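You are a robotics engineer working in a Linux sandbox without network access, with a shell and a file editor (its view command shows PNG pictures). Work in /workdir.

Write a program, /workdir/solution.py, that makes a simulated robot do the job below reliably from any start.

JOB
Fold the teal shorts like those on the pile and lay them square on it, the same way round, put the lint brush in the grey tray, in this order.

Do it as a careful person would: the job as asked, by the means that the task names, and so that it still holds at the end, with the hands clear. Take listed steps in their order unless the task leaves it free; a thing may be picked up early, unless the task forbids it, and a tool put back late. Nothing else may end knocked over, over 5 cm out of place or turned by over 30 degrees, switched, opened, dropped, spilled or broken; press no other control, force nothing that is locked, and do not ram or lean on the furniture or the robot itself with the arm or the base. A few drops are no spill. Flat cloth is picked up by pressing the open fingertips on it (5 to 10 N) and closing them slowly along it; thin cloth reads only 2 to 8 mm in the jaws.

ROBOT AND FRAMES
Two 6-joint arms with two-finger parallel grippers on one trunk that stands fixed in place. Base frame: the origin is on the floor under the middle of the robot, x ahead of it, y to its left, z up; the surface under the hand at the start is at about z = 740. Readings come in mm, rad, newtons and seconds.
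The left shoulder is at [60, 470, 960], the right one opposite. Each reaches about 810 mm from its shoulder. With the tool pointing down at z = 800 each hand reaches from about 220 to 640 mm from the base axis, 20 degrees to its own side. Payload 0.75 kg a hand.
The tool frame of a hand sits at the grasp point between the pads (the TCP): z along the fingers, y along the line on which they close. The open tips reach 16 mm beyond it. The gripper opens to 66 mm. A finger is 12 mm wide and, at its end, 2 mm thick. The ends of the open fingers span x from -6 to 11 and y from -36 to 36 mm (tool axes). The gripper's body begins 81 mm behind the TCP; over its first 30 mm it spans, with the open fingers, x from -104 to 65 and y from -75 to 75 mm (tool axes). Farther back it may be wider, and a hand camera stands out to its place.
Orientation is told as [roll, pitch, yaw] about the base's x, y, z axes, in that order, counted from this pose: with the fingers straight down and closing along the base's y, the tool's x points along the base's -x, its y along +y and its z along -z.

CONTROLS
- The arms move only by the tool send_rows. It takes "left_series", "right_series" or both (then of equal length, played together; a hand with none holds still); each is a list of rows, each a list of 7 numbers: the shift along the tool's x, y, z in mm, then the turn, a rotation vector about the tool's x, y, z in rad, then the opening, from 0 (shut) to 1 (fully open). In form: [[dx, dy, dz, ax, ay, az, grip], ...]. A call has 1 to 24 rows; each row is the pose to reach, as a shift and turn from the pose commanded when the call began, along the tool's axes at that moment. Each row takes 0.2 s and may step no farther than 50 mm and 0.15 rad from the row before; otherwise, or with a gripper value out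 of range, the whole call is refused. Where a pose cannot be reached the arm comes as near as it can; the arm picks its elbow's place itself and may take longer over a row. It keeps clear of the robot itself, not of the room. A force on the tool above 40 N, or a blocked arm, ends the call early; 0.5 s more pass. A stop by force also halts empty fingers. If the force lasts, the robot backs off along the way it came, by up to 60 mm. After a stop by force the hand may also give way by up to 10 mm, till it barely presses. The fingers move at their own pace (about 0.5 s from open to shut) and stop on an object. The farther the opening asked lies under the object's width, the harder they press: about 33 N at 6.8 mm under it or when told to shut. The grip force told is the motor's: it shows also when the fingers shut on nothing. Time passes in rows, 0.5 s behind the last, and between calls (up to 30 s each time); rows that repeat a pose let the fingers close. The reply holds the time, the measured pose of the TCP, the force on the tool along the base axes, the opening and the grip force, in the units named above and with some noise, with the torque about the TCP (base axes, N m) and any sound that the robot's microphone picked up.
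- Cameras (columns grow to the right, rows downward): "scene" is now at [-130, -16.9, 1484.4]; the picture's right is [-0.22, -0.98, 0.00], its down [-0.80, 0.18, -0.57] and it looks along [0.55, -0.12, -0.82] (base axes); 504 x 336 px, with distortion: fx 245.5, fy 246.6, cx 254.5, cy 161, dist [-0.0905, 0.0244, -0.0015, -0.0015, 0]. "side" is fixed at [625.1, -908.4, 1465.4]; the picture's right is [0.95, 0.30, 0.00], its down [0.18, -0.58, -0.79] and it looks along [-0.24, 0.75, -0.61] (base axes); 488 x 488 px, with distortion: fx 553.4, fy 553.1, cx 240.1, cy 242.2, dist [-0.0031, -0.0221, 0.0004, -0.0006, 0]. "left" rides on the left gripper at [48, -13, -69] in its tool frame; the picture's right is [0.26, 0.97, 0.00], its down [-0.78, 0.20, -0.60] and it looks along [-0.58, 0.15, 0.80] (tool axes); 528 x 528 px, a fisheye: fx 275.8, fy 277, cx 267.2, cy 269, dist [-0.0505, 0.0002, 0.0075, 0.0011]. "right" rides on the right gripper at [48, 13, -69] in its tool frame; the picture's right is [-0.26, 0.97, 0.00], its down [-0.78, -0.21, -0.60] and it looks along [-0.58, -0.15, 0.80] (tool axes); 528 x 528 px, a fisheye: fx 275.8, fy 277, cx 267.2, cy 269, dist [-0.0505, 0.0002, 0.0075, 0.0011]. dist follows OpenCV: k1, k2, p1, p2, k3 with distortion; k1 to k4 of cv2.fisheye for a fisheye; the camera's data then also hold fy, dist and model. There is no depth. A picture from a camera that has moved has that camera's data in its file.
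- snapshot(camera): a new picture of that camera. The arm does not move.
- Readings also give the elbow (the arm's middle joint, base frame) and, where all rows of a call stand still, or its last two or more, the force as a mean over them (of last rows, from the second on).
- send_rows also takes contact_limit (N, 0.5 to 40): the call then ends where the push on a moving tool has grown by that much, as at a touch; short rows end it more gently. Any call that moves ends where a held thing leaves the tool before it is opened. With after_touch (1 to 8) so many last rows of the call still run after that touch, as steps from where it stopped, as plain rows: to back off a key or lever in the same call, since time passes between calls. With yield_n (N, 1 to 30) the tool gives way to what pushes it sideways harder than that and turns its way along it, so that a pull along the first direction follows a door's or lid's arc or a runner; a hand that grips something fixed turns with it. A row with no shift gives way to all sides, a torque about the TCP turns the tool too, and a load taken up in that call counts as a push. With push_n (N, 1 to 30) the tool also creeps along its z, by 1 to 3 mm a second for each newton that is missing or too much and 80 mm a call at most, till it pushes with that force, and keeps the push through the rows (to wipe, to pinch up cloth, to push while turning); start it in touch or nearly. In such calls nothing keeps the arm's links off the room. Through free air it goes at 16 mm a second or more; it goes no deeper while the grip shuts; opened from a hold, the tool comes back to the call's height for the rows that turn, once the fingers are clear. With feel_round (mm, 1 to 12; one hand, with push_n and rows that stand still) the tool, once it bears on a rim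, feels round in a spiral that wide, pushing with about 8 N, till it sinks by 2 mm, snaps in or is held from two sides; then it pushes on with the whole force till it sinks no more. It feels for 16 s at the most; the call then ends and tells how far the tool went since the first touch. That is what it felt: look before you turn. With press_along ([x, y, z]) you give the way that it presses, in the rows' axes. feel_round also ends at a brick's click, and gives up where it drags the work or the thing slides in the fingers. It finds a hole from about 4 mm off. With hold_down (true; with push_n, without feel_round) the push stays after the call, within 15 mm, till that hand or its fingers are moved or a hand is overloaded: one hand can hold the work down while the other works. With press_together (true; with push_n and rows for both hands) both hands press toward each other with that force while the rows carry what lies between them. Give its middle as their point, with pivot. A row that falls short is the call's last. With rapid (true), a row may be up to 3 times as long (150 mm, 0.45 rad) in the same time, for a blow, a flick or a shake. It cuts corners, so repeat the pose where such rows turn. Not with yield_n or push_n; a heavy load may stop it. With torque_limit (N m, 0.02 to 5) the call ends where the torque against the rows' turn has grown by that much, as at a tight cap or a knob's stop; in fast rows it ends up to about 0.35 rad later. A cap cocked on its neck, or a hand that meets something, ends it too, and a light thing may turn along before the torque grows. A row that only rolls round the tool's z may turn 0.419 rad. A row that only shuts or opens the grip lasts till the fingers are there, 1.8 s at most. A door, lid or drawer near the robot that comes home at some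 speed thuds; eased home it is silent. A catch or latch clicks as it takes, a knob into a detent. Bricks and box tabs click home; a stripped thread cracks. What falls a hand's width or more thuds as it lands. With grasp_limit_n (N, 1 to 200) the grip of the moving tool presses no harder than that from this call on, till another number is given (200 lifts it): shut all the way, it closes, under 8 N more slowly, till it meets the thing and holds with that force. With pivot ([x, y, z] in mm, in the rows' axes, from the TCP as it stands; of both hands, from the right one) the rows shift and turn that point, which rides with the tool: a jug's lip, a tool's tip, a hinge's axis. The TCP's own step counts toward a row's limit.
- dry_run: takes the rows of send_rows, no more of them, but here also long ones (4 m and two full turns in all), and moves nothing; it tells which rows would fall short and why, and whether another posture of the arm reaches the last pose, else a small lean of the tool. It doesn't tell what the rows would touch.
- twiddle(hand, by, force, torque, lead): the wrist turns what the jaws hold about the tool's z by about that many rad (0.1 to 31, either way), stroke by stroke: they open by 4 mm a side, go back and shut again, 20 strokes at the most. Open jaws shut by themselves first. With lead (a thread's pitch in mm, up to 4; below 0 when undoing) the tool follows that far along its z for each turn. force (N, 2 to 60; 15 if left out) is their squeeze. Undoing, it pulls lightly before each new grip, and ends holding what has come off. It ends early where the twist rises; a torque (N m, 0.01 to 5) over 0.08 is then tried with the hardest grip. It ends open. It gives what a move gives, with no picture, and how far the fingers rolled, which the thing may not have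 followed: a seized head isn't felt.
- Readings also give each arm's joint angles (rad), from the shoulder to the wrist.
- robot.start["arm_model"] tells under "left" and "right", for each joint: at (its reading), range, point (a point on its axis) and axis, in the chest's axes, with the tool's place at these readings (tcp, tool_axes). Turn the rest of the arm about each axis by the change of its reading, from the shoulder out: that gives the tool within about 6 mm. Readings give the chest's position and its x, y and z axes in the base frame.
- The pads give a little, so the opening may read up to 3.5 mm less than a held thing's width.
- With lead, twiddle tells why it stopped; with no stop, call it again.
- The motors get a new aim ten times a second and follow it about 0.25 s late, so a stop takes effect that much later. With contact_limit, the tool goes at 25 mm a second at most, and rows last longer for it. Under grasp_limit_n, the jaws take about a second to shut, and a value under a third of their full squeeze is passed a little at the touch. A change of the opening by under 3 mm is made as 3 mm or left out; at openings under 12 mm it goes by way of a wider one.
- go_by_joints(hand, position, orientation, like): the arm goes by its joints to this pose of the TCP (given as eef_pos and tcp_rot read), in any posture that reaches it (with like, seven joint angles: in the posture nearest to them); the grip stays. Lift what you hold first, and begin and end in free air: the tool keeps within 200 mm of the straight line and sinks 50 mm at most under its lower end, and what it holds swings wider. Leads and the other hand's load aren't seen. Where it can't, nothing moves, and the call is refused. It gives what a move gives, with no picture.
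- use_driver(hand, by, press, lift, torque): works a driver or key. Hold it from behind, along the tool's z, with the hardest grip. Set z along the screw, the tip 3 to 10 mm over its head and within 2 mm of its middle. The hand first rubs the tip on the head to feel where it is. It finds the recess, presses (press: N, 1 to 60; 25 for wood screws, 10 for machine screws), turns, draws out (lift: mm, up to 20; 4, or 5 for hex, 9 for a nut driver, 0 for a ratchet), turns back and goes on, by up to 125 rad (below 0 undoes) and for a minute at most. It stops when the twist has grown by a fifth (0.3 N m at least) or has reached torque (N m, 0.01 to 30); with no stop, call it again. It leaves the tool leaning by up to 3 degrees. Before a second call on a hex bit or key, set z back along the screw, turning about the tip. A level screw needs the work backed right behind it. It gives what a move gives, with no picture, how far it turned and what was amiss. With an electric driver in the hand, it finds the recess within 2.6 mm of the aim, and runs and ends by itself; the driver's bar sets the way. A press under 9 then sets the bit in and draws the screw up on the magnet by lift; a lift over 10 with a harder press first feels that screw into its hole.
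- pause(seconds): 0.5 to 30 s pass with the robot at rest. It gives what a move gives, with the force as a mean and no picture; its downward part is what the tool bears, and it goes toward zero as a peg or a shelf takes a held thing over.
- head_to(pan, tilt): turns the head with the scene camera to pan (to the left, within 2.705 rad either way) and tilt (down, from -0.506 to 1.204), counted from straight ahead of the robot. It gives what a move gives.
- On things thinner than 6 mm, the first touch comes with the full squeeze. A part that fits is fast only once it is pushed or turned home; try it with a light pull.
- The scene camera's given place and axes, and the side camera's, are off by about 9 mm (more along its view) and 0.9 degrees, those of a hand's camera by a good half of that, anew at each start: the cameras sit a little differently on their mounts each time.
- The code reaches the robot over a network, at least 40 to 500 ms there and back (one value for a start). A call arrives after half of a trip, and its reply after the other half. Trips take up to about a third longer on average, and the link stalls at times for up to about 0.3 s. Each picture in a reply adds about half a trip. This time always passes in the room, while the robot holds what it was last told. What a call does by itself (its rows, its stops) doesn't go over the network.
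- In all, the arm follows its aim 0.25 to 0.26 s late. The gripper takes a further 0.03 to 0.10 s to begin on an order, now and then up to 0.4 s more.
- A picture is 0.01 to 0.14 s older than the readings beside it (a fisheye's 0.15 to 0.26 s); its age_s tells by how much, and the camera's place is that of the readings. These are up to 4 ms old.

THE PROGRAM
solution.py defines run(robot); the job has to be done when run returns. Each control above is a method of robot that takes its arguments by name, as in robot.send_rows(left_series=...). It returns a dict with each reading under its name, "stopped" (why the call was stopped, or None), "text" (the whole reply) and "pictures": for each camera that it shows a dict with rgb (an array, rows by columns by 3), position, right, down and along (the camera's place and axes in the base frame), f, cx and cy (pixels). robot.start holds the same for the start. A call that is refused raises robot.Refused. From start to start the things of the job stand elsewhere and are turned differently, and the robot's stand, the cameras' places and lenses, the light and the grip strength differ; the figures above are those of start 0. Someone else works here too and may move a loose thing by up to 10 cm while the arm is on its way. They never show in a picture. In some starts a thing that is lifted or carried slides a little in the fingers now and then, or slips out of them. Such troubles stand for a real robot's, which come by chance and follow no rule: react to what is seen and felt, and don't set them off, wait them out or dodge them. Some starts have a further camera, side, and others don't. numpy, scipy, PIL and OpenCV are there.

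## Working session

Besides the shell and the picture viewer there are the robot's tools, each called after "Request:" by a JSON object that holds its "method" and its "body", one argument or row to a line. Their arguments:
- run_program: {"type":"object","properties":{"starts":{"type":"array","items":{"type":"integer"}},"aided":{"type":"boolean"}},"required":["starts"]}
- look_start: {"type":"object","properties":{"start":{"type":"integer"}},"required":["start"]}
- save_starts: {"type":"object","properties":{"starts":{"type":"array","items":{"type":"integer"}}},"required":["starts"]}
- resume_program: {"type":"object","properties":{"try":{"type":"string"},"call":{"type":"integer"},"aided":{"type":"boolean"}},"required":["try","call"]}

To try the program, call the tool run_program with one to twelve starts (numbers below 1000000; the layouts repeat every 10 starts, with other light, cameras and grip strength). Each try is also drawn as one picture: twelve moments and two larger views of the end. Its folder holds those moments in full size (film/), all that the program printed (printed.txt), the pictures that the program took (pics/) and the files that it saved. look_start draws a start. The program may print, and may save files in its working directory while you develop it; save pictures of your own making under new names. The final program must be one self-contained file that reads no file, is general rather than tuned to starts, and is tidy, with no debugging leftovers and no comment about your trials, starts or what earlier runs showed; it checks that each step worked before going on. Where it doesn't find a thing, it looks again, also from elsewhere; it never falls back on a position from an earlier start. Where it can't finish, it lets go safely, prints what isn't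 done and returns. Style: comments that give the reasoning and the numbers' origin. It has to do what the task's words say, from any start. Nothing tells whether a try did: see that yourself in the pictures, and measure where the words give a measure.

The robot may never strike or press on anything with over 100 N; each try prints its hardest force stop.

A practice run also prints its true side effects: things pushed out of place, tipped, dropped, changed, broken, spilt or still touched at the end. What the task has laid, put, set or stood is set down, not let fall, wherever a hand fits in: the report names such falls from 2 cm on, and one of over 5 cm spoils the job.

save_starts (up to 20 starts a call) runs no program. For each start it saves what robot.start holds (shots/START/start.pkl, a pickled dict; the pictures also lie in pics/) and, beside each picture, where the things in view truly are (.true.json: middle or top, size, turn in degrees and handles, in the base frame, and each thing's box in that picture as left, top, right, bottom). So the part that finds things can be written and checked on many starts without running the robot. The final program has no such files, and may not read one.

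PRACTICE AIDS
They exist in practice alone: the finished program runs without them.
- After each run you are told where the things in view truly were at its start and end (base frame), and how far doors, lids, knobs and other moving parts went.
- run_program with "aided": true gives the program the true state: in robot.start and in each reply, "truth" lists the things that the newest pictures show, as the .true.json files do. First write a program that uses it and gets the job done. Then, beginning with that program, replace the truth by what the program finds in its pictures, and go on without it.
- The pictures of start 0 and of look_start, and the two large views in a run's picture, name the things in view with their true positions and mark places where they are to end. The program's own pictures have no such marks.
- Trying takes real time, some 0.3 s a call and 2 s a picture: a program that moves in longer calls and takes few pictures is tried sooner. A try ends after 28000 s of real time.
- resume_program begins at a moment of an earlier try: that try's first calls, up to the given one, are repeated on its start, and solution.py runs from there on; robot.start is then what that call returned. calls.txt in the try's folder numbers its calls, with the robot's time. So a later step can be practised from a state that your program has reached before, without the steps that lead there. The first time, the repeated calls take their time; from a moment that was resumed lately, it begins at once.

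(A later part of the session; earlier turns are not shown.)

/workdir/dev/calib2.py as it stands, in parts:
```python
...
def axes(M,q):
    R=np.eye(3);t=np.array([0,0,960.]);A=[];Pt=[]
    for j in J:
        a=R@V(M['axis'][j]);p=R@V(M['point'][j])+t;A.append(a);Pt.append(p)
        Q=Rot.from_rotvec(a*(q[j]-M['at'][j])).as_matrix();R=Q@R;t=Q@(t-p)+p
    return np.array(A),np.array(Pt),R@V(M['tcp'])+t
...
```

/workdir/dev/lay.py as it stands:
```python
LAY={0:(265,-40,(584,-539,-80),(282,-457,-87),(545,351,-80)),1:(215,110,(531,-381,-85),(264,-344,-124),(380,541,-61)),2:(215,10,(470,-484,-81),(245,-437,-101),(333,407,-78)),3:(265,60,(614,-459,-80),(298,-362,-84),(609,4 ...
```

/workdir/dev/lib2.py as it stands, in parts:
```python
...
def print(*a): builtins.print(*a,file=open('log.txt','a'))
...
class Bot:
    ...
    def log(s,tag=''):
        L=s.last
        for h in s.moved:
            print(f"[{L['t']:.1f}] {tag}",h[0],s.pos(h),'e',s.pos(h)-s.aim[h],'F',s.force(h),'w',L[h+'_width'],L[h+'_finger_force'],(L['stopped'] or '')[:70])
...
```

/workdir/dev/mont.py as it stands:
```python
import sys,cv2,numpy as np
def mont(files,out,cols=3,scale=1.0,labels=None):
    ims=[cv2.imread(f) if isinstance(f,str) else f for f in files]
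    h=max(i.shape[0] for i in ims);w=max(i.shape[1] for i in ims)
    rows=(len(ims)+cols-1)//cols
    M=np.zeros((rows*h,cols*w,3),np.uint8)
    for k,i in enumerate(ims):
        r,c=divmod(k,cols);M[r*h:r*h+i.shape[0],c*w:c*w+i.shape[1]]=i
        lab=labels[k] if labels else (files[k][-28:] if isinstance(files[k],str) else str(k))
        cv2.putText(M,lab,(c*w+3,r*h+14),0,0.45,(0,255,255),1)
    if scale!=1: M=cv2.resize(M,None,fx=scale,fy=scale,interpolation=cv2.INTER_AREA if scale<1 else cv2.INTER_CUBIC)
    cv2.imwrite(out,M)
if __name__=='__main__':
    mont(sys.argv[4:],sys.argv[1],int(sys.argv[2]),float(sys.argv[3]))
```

View /workdir/dev/m.png

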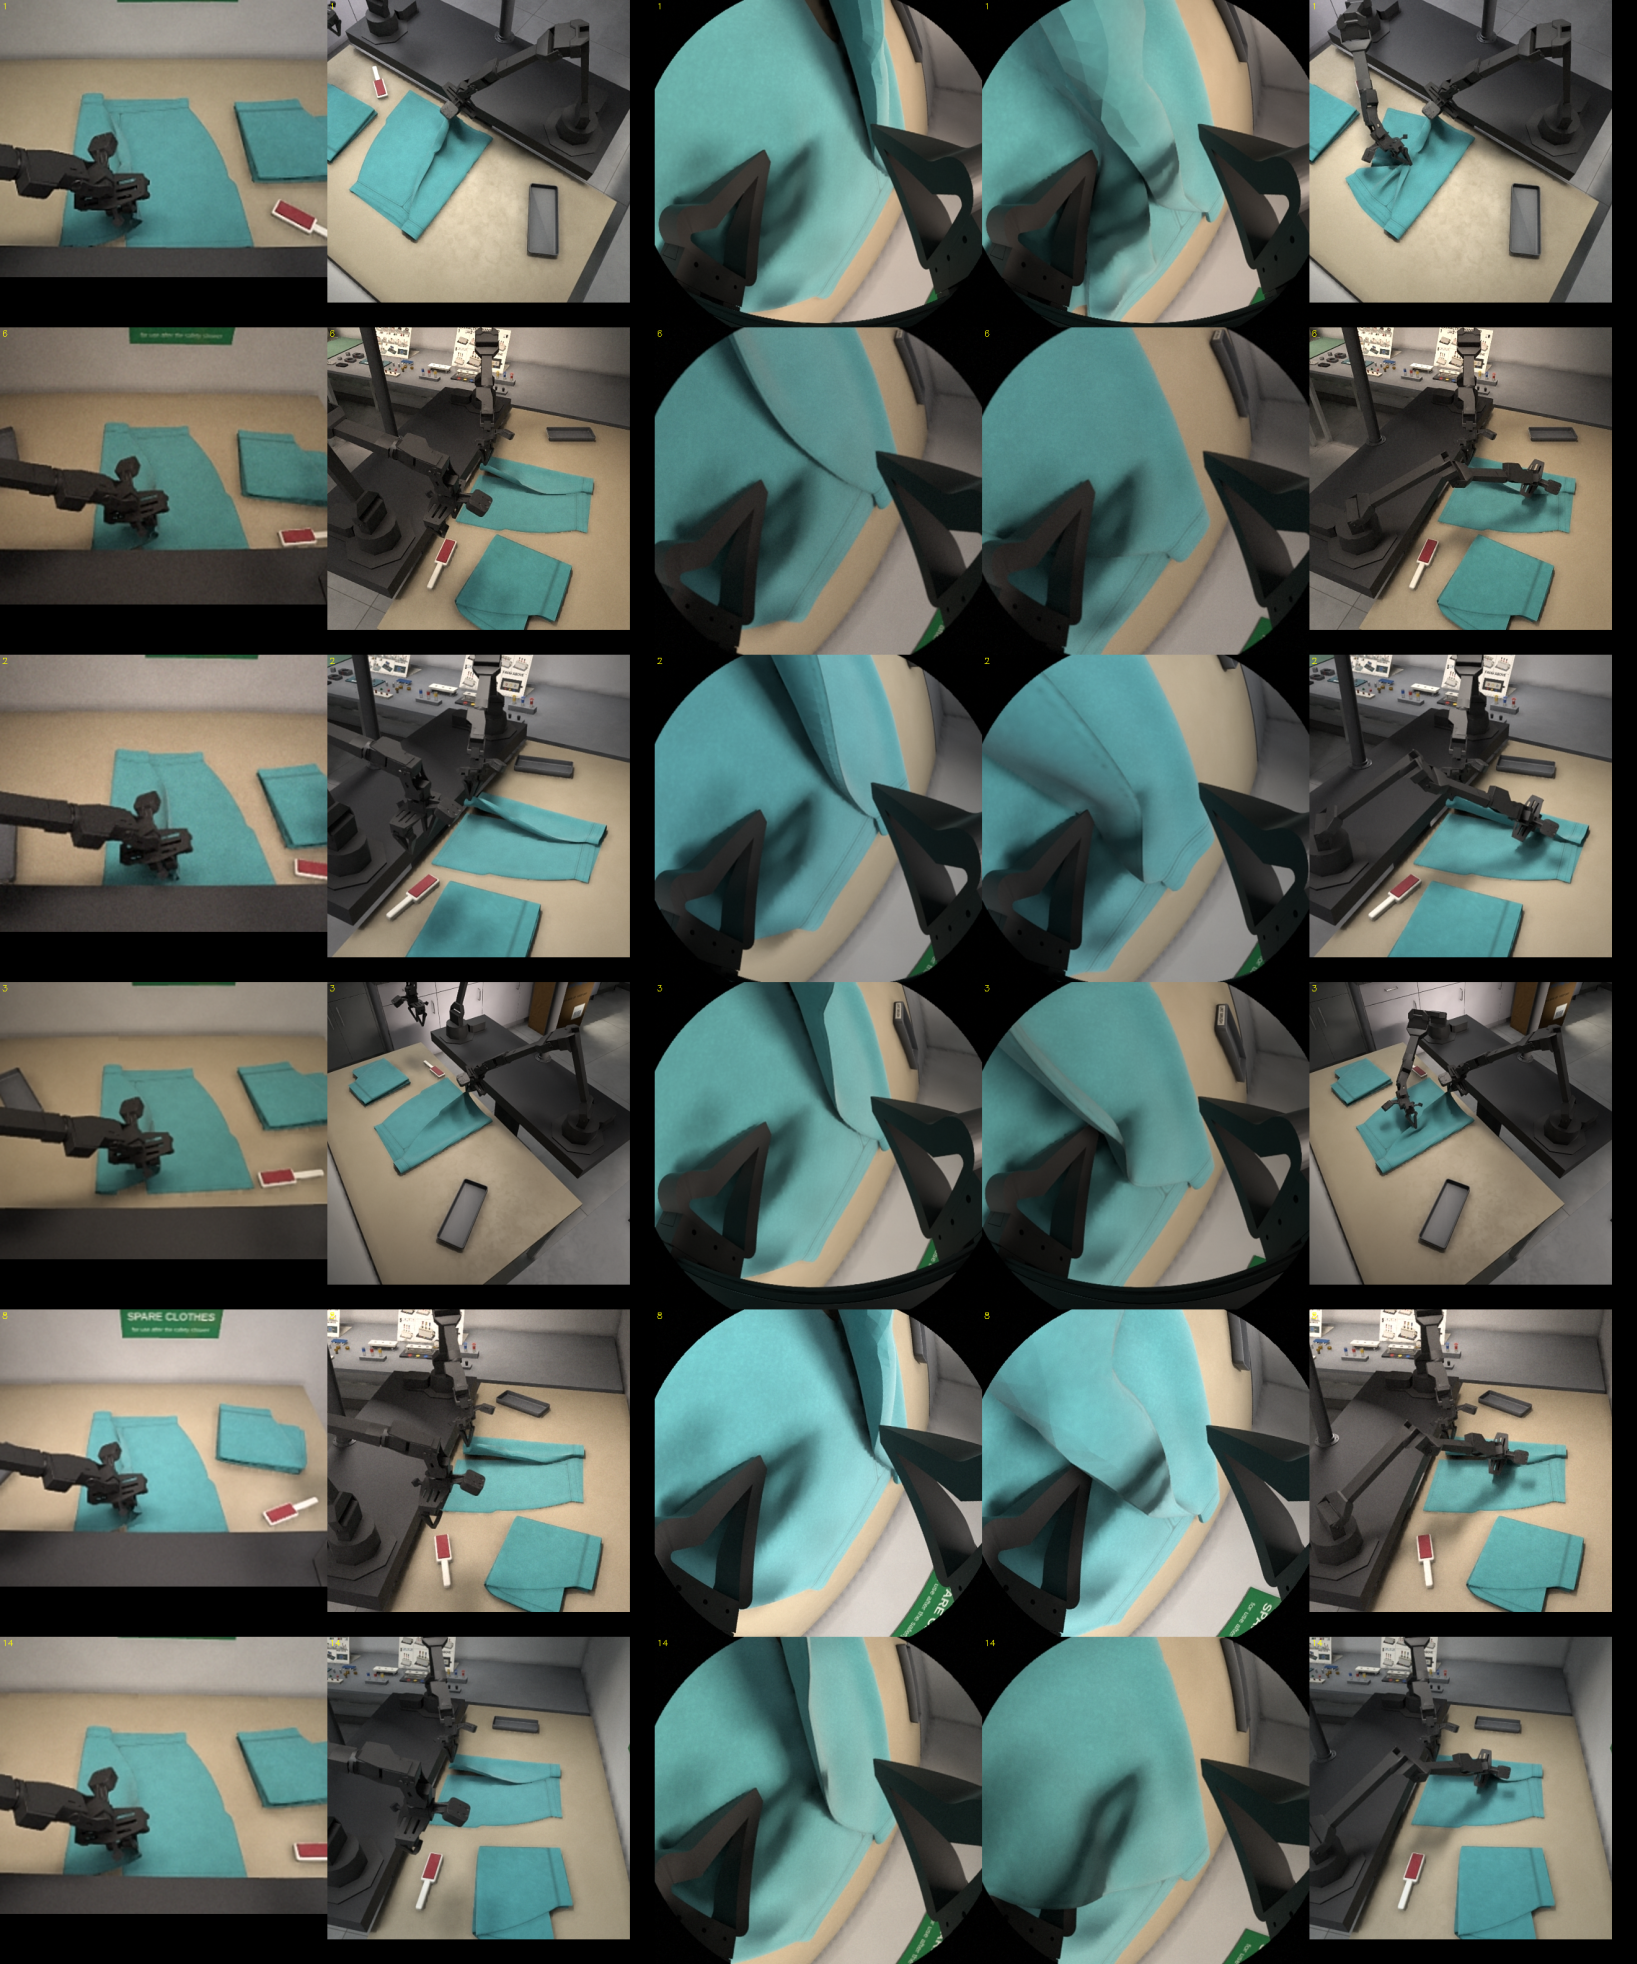

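```bash
cd /workdir/dev; python3 - <<'E'
import glob,cv2,numpy as np
from mont import mont
fs=[]
for s in range(12):
    fs.append([x for x in sorted(glob.glob(f'/workdir/runs/011_start{s}/pics/*_scene.png')) if '/000_' not in x][0])
mont(fs,'m.png',3,1.0,[str(i) for i in range(12)])
E
```

```text
(no output)
```

View /workdir/dev/m.png

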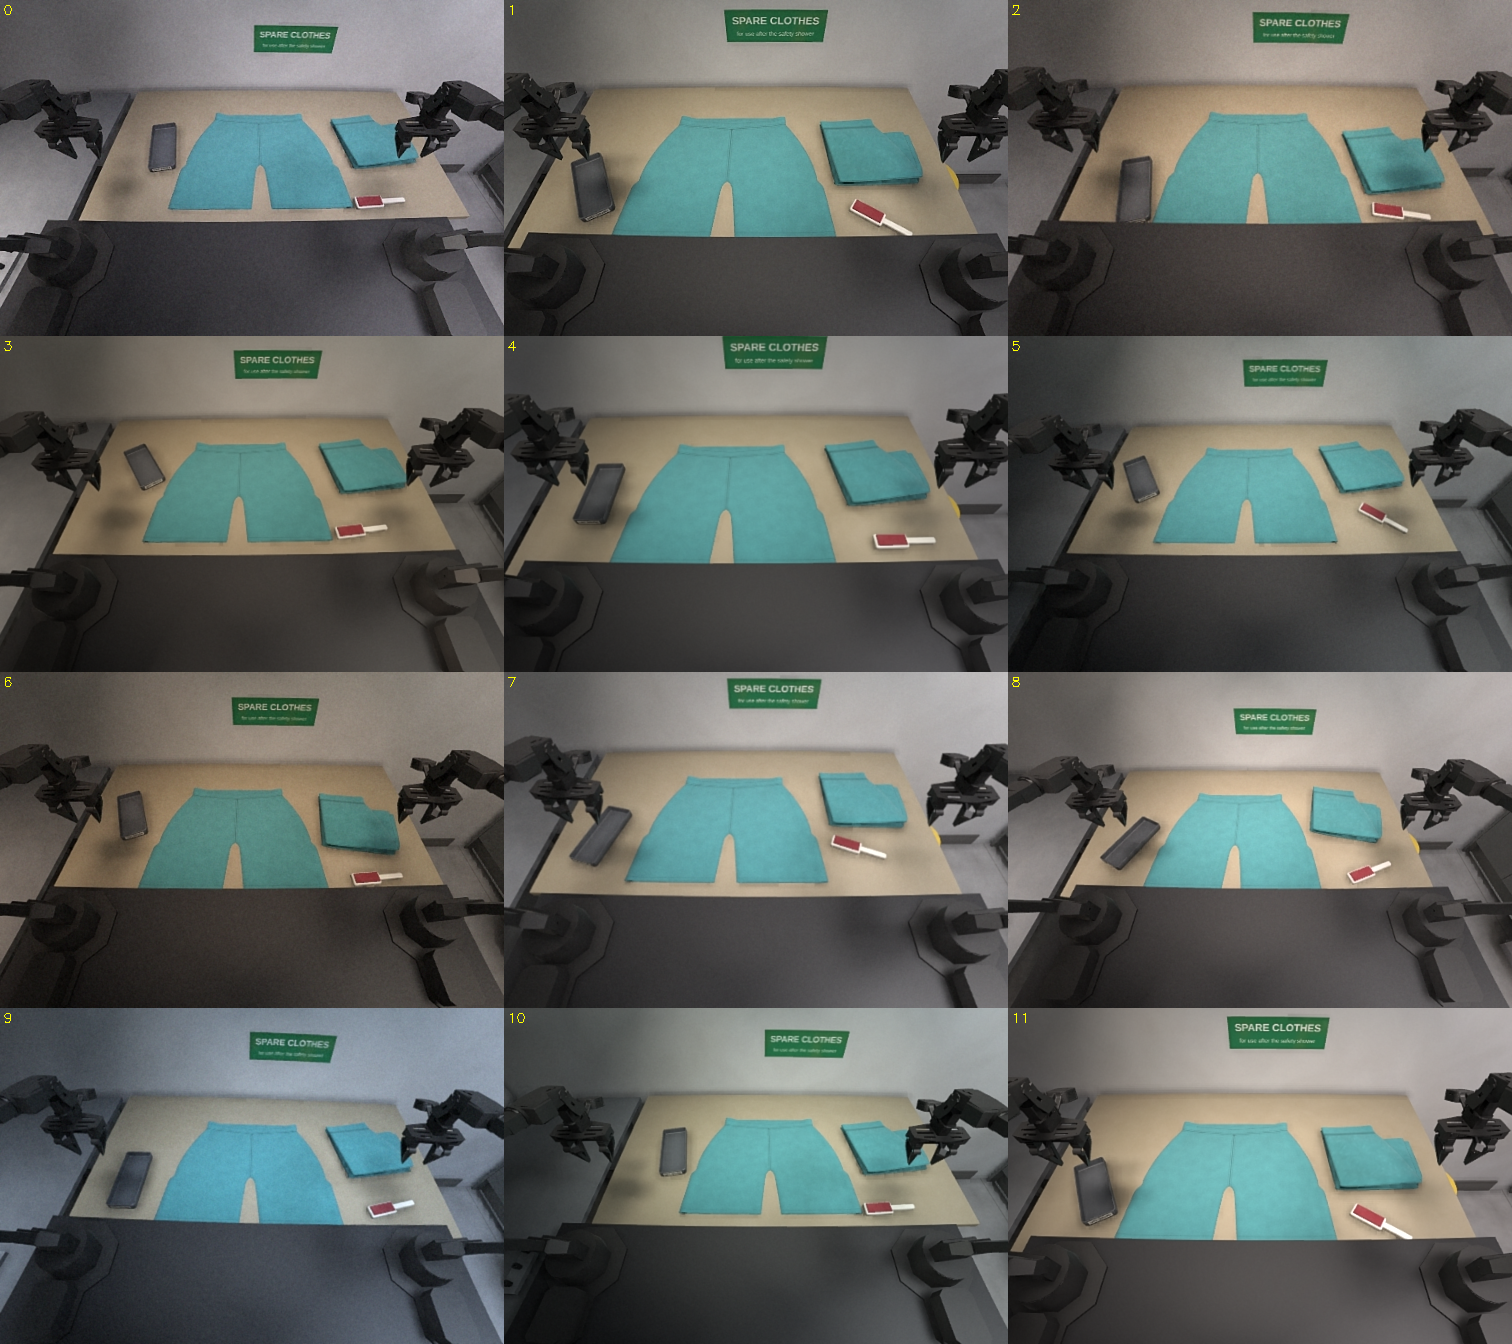

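```bash
mkdir -p /workdir/dev/src; cd /workdir/dev/src; cat > a_base.py <<'E'
"""Fold the teal shorts, lay them on their pile, then put the lint brush in the grey tray.

The shorts only keep their shape when two hands carry them, and the left hand cannot reach
the pile where it stands. So the pile is slid towards the middle, takes the shorts, and is
slid back to its place. The brush is within reach of one hand and the tray of the other, so
the brush is set down once between them.

Lengths are in mm and angles in degrees, in the base frame. A hand's place is always that of
the point between its fingertips.
"""
import copy

import cv2
import numpy as np
from scipy.ndimage import map_coordinates
from scipy.optimize import least_squares
from scipy.spatial.transform import Rotation

# ---------------------------------------------------------------- the things and the robot

TABLE = 740.0
CLOTH = TABLE + 2.5  # top of one layer

# Half of the open shorts as (distance below the waistband, distance from the middle seam):
# down the side seam, along the hem and up the inside of the leg. Measured in top views.
SIDE = np.array([(0, 197), (40, 198), (60, 210), (100, 231), (140, 249), (180, 263), (220, 274),
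                 (260, 282), (285, 285), (305, 297), (480, 317)], float)
INSEAM = np.array([(480, 37), (330, 21), (305, 16), (294, 8), (288, 0)], float)
LENGTH = SIDE[-1, 0]

# The pairs on the pile are folded left half onto right half, then across with the legs under.
# In the pile's own axes x points to the waistband and y to the middle seam.
PILE_HALF = np.array([139.0, 158.5])
PILE_TOP = TABLE + 32
PILE_OUTLINE = np.array([(139, 158), (-139, 158), (-139, -126), (-112, -139), (63, -159), (63, -62),
                         (99, -40), (139, -39)], float)

BRUSH_HALF = np.array([92.5, 23.0])  # its x points along the handle
BRUSH_PAD = -40.0  # middle of the red pad, along x
TRAY_HALF = np.array([120.0, 50.0])
TRAY_RIM = TABLE + 28
TRAY_FLOOR = TABLE + 4

HANDS = ("left", "right")
SHOULDER = {"left": np.array([60.0, 470, 960]), "right": np.array([60.0, -470, 960])}
TIP = 16.0  # the fingertips lie this far beyond the TCP
WRIST = 216.0  # and this far beyond the wrist's centre (from the arm model)
WRIST_REACH = 585.0  # the wrist gets 606 from the shoulder, but follows badly near that
OPEN = 66.0
UP = np.array([0.0, 0, 1])
FINGERS_DOWN = np.diag([-1.0, 1, -1])


class GiveUp(Exception):
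    """A step has failed and cannot be put right."""


# ---------------------------------------------------------------- geometry

def vec(*parts):
    return np.hstack(parts).astype(float)


def length(v):
    return float(np.linalg.norm(v))


def heading(v):
    return float(np.degrees(np.arctan2(v[1], v[0])))


def spin(rotation_vector):
    return Rotation.from_rotvec(np.radians(rotation_vector)).as_matrix()


def wrap(angle, period=360):
    return (angle + period / 2) % period - period / 2


def box(half):
    return np.array([(1, 1), (-1, 1), (-1, -1), (1, -1)]) * half


class Frame:
    """Where a thing lies on the table and how it is turned."""

    def __init__(self, xy, yaw):
        self.xy, self.yaw = vec(xy), float(yaw)
        c, s = np.cos(np.radians(yaw)), np.sin(np.radians(yaw))
        self.axes = np.array([[c, s], [-s, c]])

    def at(self, local):
        return self.xy + np.asarray(local, float) @ self.axes

    def local(self, xy):
        return (np.asarray(xy, float) - self.xy) @ self.axes.T

    def towards(self, other, part):
        return Frame(self.xy + part * (other.xy - self.xy), self.yaw + part * (other.yaw - self.yaw))

    def gap(self, half, points):
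        """How far the nearest of the points is outside a rectangle that lies here."""
        return float((np.abs(self.local(points)) - half).max(axis=-1).min())


def trace(corners, step=8.0, closed=True):
    """Points along an anticlockwise outline, with their outward normals."""
    corners = np.asarray(corners, float)
    ends = np.roll(corners, -1, axis=0) if closed else corners[1:]
    points, normals = [], []
    for a, b in zip(corners, ends):
        count = max(1, int(length(b - a) / step))
        points += [a + (b - a) * (i + 0.5) / count for i in range(count)]
        normals += [np.array([b[1] - a[1], a[0] - b[0]]) / length(b - a)] * count
    return np.array(points), np.array(normals)


# The shorts' own axes start in the middle of the waistband; the legs run along -x.
LEFT_HALF = np.vstack([SIDE, INSEAM]) * (-1, 1)
RIGHT_HALF = LEFT_HALF[::-1] * (1, -1)
OPEN_OUTLINE = np.vstack([LEFT_HALF, RIGHT_HALF[1:]])
FOLDED_OUTLINE = np.vstack([RIGHT_HALF, (0, 0)])


def half_width(below_waistband):
    return float(np.interp(below_waistband, *SIDE.T))


def tool(yaw=0.0, tilt=0.0):
    """Fingers down, closing along y at yaw 0; tilt swings their tips out along the yaw."""
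    return spin((0, 0, yaw)) @ spin((0, -tilt, 0)) @ FINGERS_DOWN


def in_reach(hand, tip, axes):
    return length(tip - WRIST * axes[:, 2] - SHOULDER[hand]) < WRIST_REACH


def leaning(hand, tip, axes, least=0):
    """These tool axes, leant away from the shoulder as far as it takes to reach."""
    pivot = np.cross(tip - SHOULDER[hand], UP)
    for angle in range(least, 71):
        leant = spin(pivot / length(pivot) * angle) @ axes
        if in_reach(hand, tip, leant):
            break
    return leant


def level_tips(hand, tip, yaw):
    """Tool axes that reach with both fingertips at one height, as a pinch needs."""
    for tilt in sorted(range(-45, 46), key=abs):
        if in_reach(hand, tip, tool(yaw, tilt)):
            return tool(yaw, tilt)
    raise GiveUp(f"the {hand} hand cannot reach {np.round(tip[:2])}")


E
cat > b_see.py <<'E'
# ---------------------------------------------------------------- seeing

MAP_ORIGIN = np.array([100.0, -790.0])  # top views cover the whole table
MAP_STEP = 3.0
MAP_SHAPE = (280, 527)


class View:
    """A picture together with the place of the camera that took it."""

    def __init__(self, picture):
        self.lens = picture
        self.position = vec(picture["position"])
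        self.axes = np.array([picture["right"], picture["down"], picture["along"]], float)
        # Colour is judged by ratios, which shadows leave alone; +4 keeps black from being noisy.
        self.rgb = cv2.GaussianBlur(picture["rgb"][..., :3].astype(np.float32), (0, 0), 0.8) + 4

    def moved(self, turn, position):
        view = copy.copy(self)
        view.axes, view.position = self.axes @ turn.T, position
        return view

    def project(self, points):
        """Pixels of the points; far outside the picture for those that the lens does not see."""
        x, y, z = np.moveaxis((points - self.position) @ self.axes.T, -1, 0)
        k = self.lens["dist"]
        if self.lens["model"] == "fisheye":
            r = np.hypot(x, y) + 1e-9
            angle = np.arctan2(r, z)
            scale = angle * np.polyval([k[3], k[2], k[1], k[0], 1], angle ** 2) / r
            u, v, seen = x * scale, y * scale, angle < 1.4
        else:
            a, b = x / np.maximum(z, 1), y / np.maximum(z, 1)
            r2 = a * a + b * b
            scale = np.polyval([k[4], k[1], k[0], 1], r2)
            u = a * scale + 2 * k[2] * a * b + k[3] * (r2 + 2 * a * a)
            v = b * scale + 2 * k[3] * a * b + k[2] * (r2 + 2 * b * b)
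            seen = r2 < 3
        pixels = np.stack([self.lens["f"] * u + self.lens["cx"], self.lens["fy"] * v + self.lens["cy"]], -1)
        return np.where(seen[..., None], pixels, -1e4)

    def colours(self, pixels):
        """Red, green and blue at these pixels; nearly black outside the picture."""
        where = [pixels[..., 1], pixels[..., 0]]
        return np.array([map_coordinates(self.rgb[..., c], where, order=1, cval=4) for c in range(3)])

    def top_view(self, height):
        grid = MAP_ORIGIN + MAP_STEP * np.moveaxis(np.indices(MAP_SHAPE), 0, -1)
        return self.colours(self.project(np.dstack([grid, np.full(MAP_SHAPE, height)])))

    def teal_edges(self, points, normals, radius):
        """Look across an expected outline, `radius` pixels each way, for where teal meets table."""
        pixels = self.project(points)
        along = self.project(points + np.cross(normals, UP)) - pixels
        across = along[:, ::-1] * (1, -1) / (np.linalg.norm(along, axis=1, keepdims=True) + 1e-9)
        across *= np.sign(((self.project(points + normals) - pixels) * across).sum(1))[:, None]
        offsets = np.arange(-radius - 2, radius + 2.1, 0.25)
        rgb = self.colours(pixels[:, None] + offsets[None, :, None] * across[:, None])
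        # The step is placed by a measure that is linear in the light, so blur does not shift it.
        excess = (rgb[1] + rgb[2]) / 2 - rgb[0]
        drop = (excess[:, :-16] - excess[:, 16:]) * is_teal(rgb)[:, :-16] * is_table(rgb)[:, 16:]
        found = drop.max(1) > 25
        weights = np.maximum(drop - 0.8 * drop.max(1, keepdims=True), 0)
        weights *= np.abs(np.arange(drop.shape[1]) - drop.argmax(1)[:, None]) < 8
        offset = (weights * offsets[8:-8]).sum(1) / (weights.sum(1) + 1e-9)
        return found, (pixels + offset[:, None] * across)[found], across[found]


def tealness(rgb):
    """About 0.8 on the shorts, 0 on anything grey and -0.2 on the table."""
    return np.log(np.sqrt(rgb[1] * rgb[2]) / rgb[0])


def is_teal(rgb):
    return (tealness(rgb) > 0.3) & (rgb[1] > 45)


def is_table(rgb):
    """Not teal, and brighter than the black robot and the tray."""
    return (tealness(rgb) < 0.15) & (rgb[0] > 80)


def best_match(evidence, outline, yaws, near=None, within=0):
    """Where an outline best fits a top view that is +1 on the thing, -1 off it, 0 where unknown.

    The inside and a rim of 24 mm round it count alike, so part of a larger patch scores badly.
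    The score is 1 at best.
    """
    radius = int(np.linalg.norm(outline, axis=1).max() / MAP_STEP) + 10
    grid = MAP_ORIGIN + MAP_STEP * np.moveaxis(np.indices(MAP_SHAPE), 0, -1)
    allowed = 1 if near is None else np.linalg.norm(grid - near, axis=-1) < within
    best = (-1, None)
    for yaw in yaws:
        inside = np.zeros((2 * radius + 1,) * 2, np.uint8)
        corners = Frame((0, 0), yaw).at(outline)[:, ::-1] / MAP_STEP + radius
        cv2.fillPoly(inside, [np.int32(np.round(corners * 16))], 1, shift=4)
        rim = cv2.dilate(inside, cv2.getStructuringElement(cv2.MORPH_ELLIPSE, (17, 17))) - inside
        pattern = np.float32(inside / inside.sum() - rim / rim.sum()) / 2
        score = cv2.filter2D(np.float32(evidence), -1, pattern, borderType=cv2.BORDER_CONSTANT) * allowed
        cell = np.unravel_index(score.argmax(), MAP_SHAPE)
        if score[cell] > best[0]:
            best = (float(score[cell]), Frame(grid[cell], yaw))
    return best


def teal_evidence(view, height):
    rgb = view.top_view(height)
    return is_teal(rgb) * 1.0 - is_table(rgb)


def fit_edges(model, guess, spread, radii):
    """Adjust the numbers of a model till its outlines lie on the teal edges in the pictures.

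    model(numbers) gives (view, points, normals) for each picture; spread says how far off the
    guess may be. Returns the numbers and, for each picture, which points lie on an edge.
    """
    guess = numbers = vec(guess)
    for radius in radii:
        edges = [view.teal_edges(points, normals, radius) for view, points, normals in model(numbers)]

        def misses(trial):
            return [((view.project(points[found]) - pixels) * across).sum(1)
                    for (view, points, _), (found, pixels, across) in zip(model(trial), edges)]

        def cost(trial):
            # Cauchy's loss drops wrong edges; neighbours err alike, so each counts a third.
            miss, scale = np.hstack(misses(trial)), max(1.0, radius / 4)
            robust = np.sign(miss) * scale * np.sqrt(np.log1p((miss / scale) ** 2))
            return vec(robust / 3, (trial - guess) / spread)

        numbers = least_squares(cost, numbers, x_scale=spread, diff_step=None, ftol=1e-3).x
    on_edge = []
    for (found, _, _), miss in zip(edges, misses(numbers)):
        found[found] = np.abs(miss) < 2.5
        on_edge.append(found)
    return numbers, on_edge


def placed(frame, points, normals, height):
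    """An outline laid out on the table, in three dimensions."""
    return (np.column_stack([frame.at(points), np.broadcast_to(height, len(points))]),
            np.column_stack([normals @ frame.axes, np.zeros(len(points))]))


def find_open_shorts(view):
    score, frame = best_match(teal_evidence(view, CLOTH), OPEN_OUTLINE + (LENGTH / 2, 0), range(-30, 31, 2))
    return Frame(frame.at((LENGTH / 2, 0)), frame.yaw) if score > 0.6 else None


def find_pile(view, top=PILE_TOP, near=None):
    score, frame = best_match(teal_evidence(view, (TABLE + top) / 2), PILE_OUTLINE, range(-45, 55, 3), near, 200)
    if score < 0.55:
        return None
    points, normals = trace(PILE_OUTLINE)
    # Sides that face the camera show their foot against the table, the others their top.
    facing = ((view.position[:2] - frame.at(points)) * (normals @ frame.axes)).sum(1) > 0
    heights = np.where(facing, TABLE + 2, top - 2)
    numbers, _ = fit_edges(lambda n: [(view, *placed(Frame(n[:2], n[2]), points, normals, heights))],
                           vec(frame.xy, frame.yaw), vec(30, 30, 10), (6, 3, 2))
    return Frame(numbers[:2], numbers[2])


def find_brush(view):
    """The red pad gives place and line; the white handle tells which way round it lies."""
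    rgb = view.top_view(TABLE + 21)
    red = (np.log(rgb[0] / rgb[1]) > 0.6) & (rgb[0] > 60)
    _, labels, stats, _ = cv2.connectedComponentsWithStats(np.uint8(red))
    areas = stats[1:, cv2.CC_STAT_AREA] * MAP_STEP ** 2
    if not len(areas) or not 1500 < areas.max() < 5000:
        return None
    cells = MAP_ORIGIN + MAP_STEP * np.argwhere(labels == 1 + areas.argmax())
    line = heading(np.linalg.eigh(np.cov(cells.T))[1][:, 1])
    handle = np.column_stack([np.linspace(60, 115, 12), np.zeros(12)])

    def whiteness(yaw):
        spots = np.column_stack([Frame(cells.mean(0), yaw).at(handle), np.full(12, TABLE + 12)])
        return np.mean(view.colours(view.project(spots)).min(0))

    pad = Frame(cells.mean(0), max((line, line + 180), key=whiteness))
    return Frame(pad.at((-BRUSH_PAD, 0)), wrap(pad.yaw))


def find_tray(view, height, near=None):
    """The tray is a grey oblong on the yellowish table."""
    rgb = view.top_view(height)
    blueness = np.log(rgb[2] / rgb[0])
    table = is_table(rgb) & (blueness < np.percentile(blueness[is_table(rgb)], 20) + 0.15)
    grey = ~table & ~is_teal(rgb) & (rgb[1] > 12) & (rgb[0] < 1.3 * rgb[1])
    score, frame = best_match(grey * 1.0 - table, box(TRAY_HALF), range(-90, 90, 3), near, 140)
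    return frame if score > 0.55 else None


E
cat > c_arm.py <<'E'
# ---------------------------------------------------------------- the arms

# How far off each arm may be: six joint zeros, its camera's turn and shift on the mount, and a
# shift of the whole arm. The tool's 2 to 6 degrees stem mostly from the three wrist joints.
ARM_SPREAD = vec(1.2, 1, 1.5, 3, 3, 3.5, [0.5] * 3, [4] * 3, [7] * 3)
HEAD_SPREAD = vec([0.8] * 3, [8] * 3)


class Reading:
    """One arm's reading, and what its errors make of it."""

    def __init__(self, reply, hand, model):
        self.tcp = vec(reply[hand + "_eef_pos"])
        self.axes = Rotation.from_euler("xyz", reply[hand + "_tcp_rot"]).as_matrix() @ FINGERS_DOWN
        turn, shift = np.eye(3), vec(reply["chest position"])
        self.joint_axes, self.levers = [], []
        for angle, zero, axis, point in zip(reply[hand + "_joint angles"], model["at"], model["axis"], model["point"]):
            if any(axis):  # the list holds one joint that this arm does not have
                axis, point = turn @ axis, turn @ point + shift
                self.joint_axes.append(axis)
                self.levers.append(np.cross(axis, self.tcp - point))
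                step = spin(axis * np.degrees(angle - zero))
                turn, shift = step @ turn, step @ (shift - point) + point

    def true(self, errors):
        """The turn from the read to the true tool axes, and the true TCP."""
        return spin(errors[:6] @ self.joint_axes), self.tcp + np.radians(errors[:6]) @ self.levers + errors[12:]

    def true_view(self, view, errors):
        turn, tcp = self.true(errors)
        return view.moved(turn @ spin(self.axes @ errors[6:9]),
                          tcp + turn @ (view.position - self.tcp + self.axes @ errors[9:12]))


def true_head_view(view, errors):
    return view.moved(spin(errors[:3]), view.position + errors[3:])


E
cd ..; cat > t_cal.py <<'E'
import pickle,glob,sys,time
from PIL import Image
for f in 'a_base b_see c_arm'.split(): exec(open(f'src/{f}.py').read())
np.set_printoptions(precision=1,suppress=True,linewidth=200)
from lay import LAY
def load(run,s):
    st=pickle.load(open(f'../shots/{s}/start.pkl','rb'));sh=pickle.load(open(f'../runs/{run}_start{s}/shots.pkl','rb'))
    fs=[f for f in sorted(glob.glob(f'../runs/{run}_start{s}/pics/*.png')) if '/000_' not in f]
    return st,[(n,View({**c,'rgb':np.array(Image.open(f))}),r) for (n,c,r),f in zip(sh,fs)]
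def calibrate(st,S,skip=()):
    head=S[0][1];sh=find_open_shorts(head);pts,nr=trace(OPEN_OUTLINE)
    shots=[(h,View(st['pictures'][h]),Reading(st,h,st['arm_model'][h])) for h in HANDS]+[(n,v,Reading(r,n,st['arm_model'][n])) for i,(n,v,r) in enumerate(S[1:13]) if i//2 not in skip]
    def model(n):
        o=placed(Frame(n[:2],n[2]),pts,nr,CLOTH);e={'left':n[9:24],'right':n[24:]}
        return [(true_head_view(head,n[3:9]),*o)]+[(r.true_view(v,e[h]),*o) for h,v,r in shots]
    n,ok=fit_edges(model,vec(sh.xy,sh.yaw,np.zeros(36)),vec(30,30,3,HEAD_SPREAD,ARM_SPREAD,ARM_SPREAD),(36,24,12,6,3))
    return n,ok,model,sh
if __name__=='__main__':
  RES=[];out={}
  for s in range(12):
    st,S=load('011',s);t=time.time();n,ok,model,sh=calibrate(st,S);xh,y0,p,br,tr=LAY[s%10];out[s]=n
    T=Frame((xh+480,y0),0);E=Frame(n[:2],n[2]);fix=lambda F:vec(T.at(E.local(F.xy)),F.yaw-E.yaw)
    hv=true_head_view(S[0][1],n[3:9])
    print(s,'%.0fs'%(time.time()-t),'shorts',n[:3]-vec(T.xy,0),[int(k.sum()) for k in ok],'pile',fix(find_pile(hv))-vec(p[:2],p[2]+90),'brush',fix(find_brush(hv))-br,'tray',(lambda f:f and fix(f)-vec(tr[:2],tr[2]+90))(find_tray(hv,754)))
    zs=[];
    for v,P,N in model(n)[1:]:
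        f,px,ac=v.teal_edges(P,N,5);m=((px-v.project(P[f]))*ac).sum(1)/((v.project(P[f]+N[f])-v.project(P[f]))*ac).sum(1);r=np.full(len(P),np.nan);r[f]=m;RES.append(r)
  pickle.dump((RES,out),open('res.pkl','wb'))
E
python3 t_cal.py
```

```text
0 3s shorts [1.1 6.  0.3] [279, 161, 153, 151, 188, 208, 223, 152, 159, 107, 70, 183, 103, 62, 139] pile [-0.1 -1.1 -3. ] brush [-0.8  5.5 -0.6] tray [ 2.9  0.  -1.3]
1 2s shorts [-5.4 -7.5 -0.4] [209, 149, 213, 133, 171, 176, 193, 112, 146, 102, 64, 191, 70, 70, 141] pile [ 1.8  3.  -3.4] brush [5.1 5.7 1.5] tray [ 1.5 -5.6 -1.6]
2 2s shorts [9.2 4.  0.3] [214, 195, 202, 148, 172, 181, 186, 123, 142, 95, 58, 175, 80, 44, 154] pile [-0.6 -0.7 -3.7] brush [1.3 7.3 1.1] tray [11.7  3.7  2.7]
3 2s shorts [-1.7  9.7  0.6] [278, 209, 218, 148, 176, 138, 205, 135, 169, 78, 100, 67, 101, 57, 140] pile [ 1.2 -3.2 -2.8] brush [-0.3  4.8  1.5] tray [9.7 4.6 2.4]
4 3s shorts [ 3.2 -8.7 -0.5] [206, 201, 165, 142, 180, 181, 209, 10, 152, 82, 57, 184, 92, 23, 136] pile [ 6.3  2.6 -3.1] brush [9.5 7.9 3.2] tray [ 0.9 -7.4  3.5]
5 3s shorts [10.5 -1.3  0. ] [279, 203, 224, 134, 157, 128, 210, 146, 157, 111, 71, 56, 113, 13, 149] pile [ 2.1 -1.9 -2.7] brush [2.2 2.1 1.8] tray [ 0.5  2.3 -0. ]
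6 2s shorts [6.3 4.9 0.2] [207, 180, 205, 135, 184, 146, 185, 116, 131, 101, 68, 100, 94, 63, 156] pile [ 1.5 -0.3 -3.8] brush [0.6 5.1 0.7] tray [11.4  6.7 -1.2]
7 2s shorts [6.7 3.8 0.3] [279, 161, 222, 152, 181, 211, 198, 151, 150, 108, 75, 165, 115, 52, 149] pile [-2.2 -1.  -2.5] brush [0.1 3.7 1.3] tray [ 2.3 -7.4  1.7]
8 2s shorts [ 4.4  0.  -0. ] [260, 208, 231, 138, 181, 186, 208, 113, 151, 96, 57, 183, 89, 62, 140] pile [-4.2  3.4 -3.4] brush [-6.5  6.3  0.2] tray [ 2.6 -0.  -1. ]Traceback (most recent call last):
  File "/workdir/dev/t_cal.py", line 24, in <module>
    print(s,'%.0fs'%(time.time()-t),'shorts',n[:3]-vec(T.xy,0),[int(k.sum()) for k in ok],'pile',fix(find_pile(hv))-vec(p[:2],p[2]+90),'brush',fix(find_brush(hv))-br,'tray',(lambda f:f and fix(f)-vec(tr[:2],tr[2]+90))(find_tray(hv,754)))
                                                                                                                                               ~~~^^^^^^^^^^^^^^^^
  File "/workdir/dev/t_cal.py", line 22, in <lambda>
    T=Frame((xh+480,y0),0);E=Frame(n[:2],n[2]);fix=lambda F:vec(T.at(E.local(F.xy)),F.yaw-E.yaw)
                                                                             ^^^^
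AttributeError: 'NoneType' object has no attribute 'xy'
```

```bash
cd /workdir/dev; cat > t2.py <<'E'
from t_cal import *
from mont import mont
ims=[];lb=[]
for s,idx in((4,[7]),(5,[11,13]),(3,[11]),(9,[0])):
    st,S=load('011',s);n,ok,model,sh=calibrate(st,S)
    for i in idx:
        v,P,N=model(n)[i];im=np.uint8(np.clip(v.rgb[...,::-1]-4,0,255)).copy()
        for p,k in zip(v.project(P),ok[i]): cv2.circle(im,tuple(np.int32(p)),1,(0,0,255) if not k else (0,255,255),-1)
        ims.append(im);lb.append(f'{s}:{i}')
for s in (0,1,6):
    st,S=load('011',s);n,ok,model,sh=calibrate(st,S);xh,y0,p,br,tr=LAY[s%10]
    T=Frame((xh+480,y0),0);E=Frame(n[:2],n[2])
    nm,v,r=[x for x in S if x[0]=='right'][-1];v=Reading(r,'right',st['arm_model']['right']).true_view(v,n[24:])
    t=max((t for t in r['truth'] if t['name']=='folded teal shorts'),key=lambda t:t['centre'][2]);F=Frame(E.at(T.local(t['centre'][:2])),t['yaw']+90+E.yaw)
    g=np.moveaxis(np.indices((528,528)),0,-1)*-.8+211;im=np.uint8(np.moveaxis(v.colours(v.project(np.dstack([F.at(g),np.full((528,528),771)]))),0,-1)[...,::-1].clip(0,255)).copy()
    cv2.polylines(im,[np.int32((211-PILE_OUTLINE[:,::-1])/.8)],1,(0,0,255));ims.append(im);lb.append(str(s));print(v.position,F.xy)
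mont(ims,'m.png',4,.8,lb)
E
python3 t2.py
```

```text
[ 584.1 -476.4  951.4] [ 599.7 -532.8]
[ 529.2 -347.1  956.2] [ 536.2 -380.5]
[ 498.1 -398.2  956.1] [ 513.3 -430.8]
```

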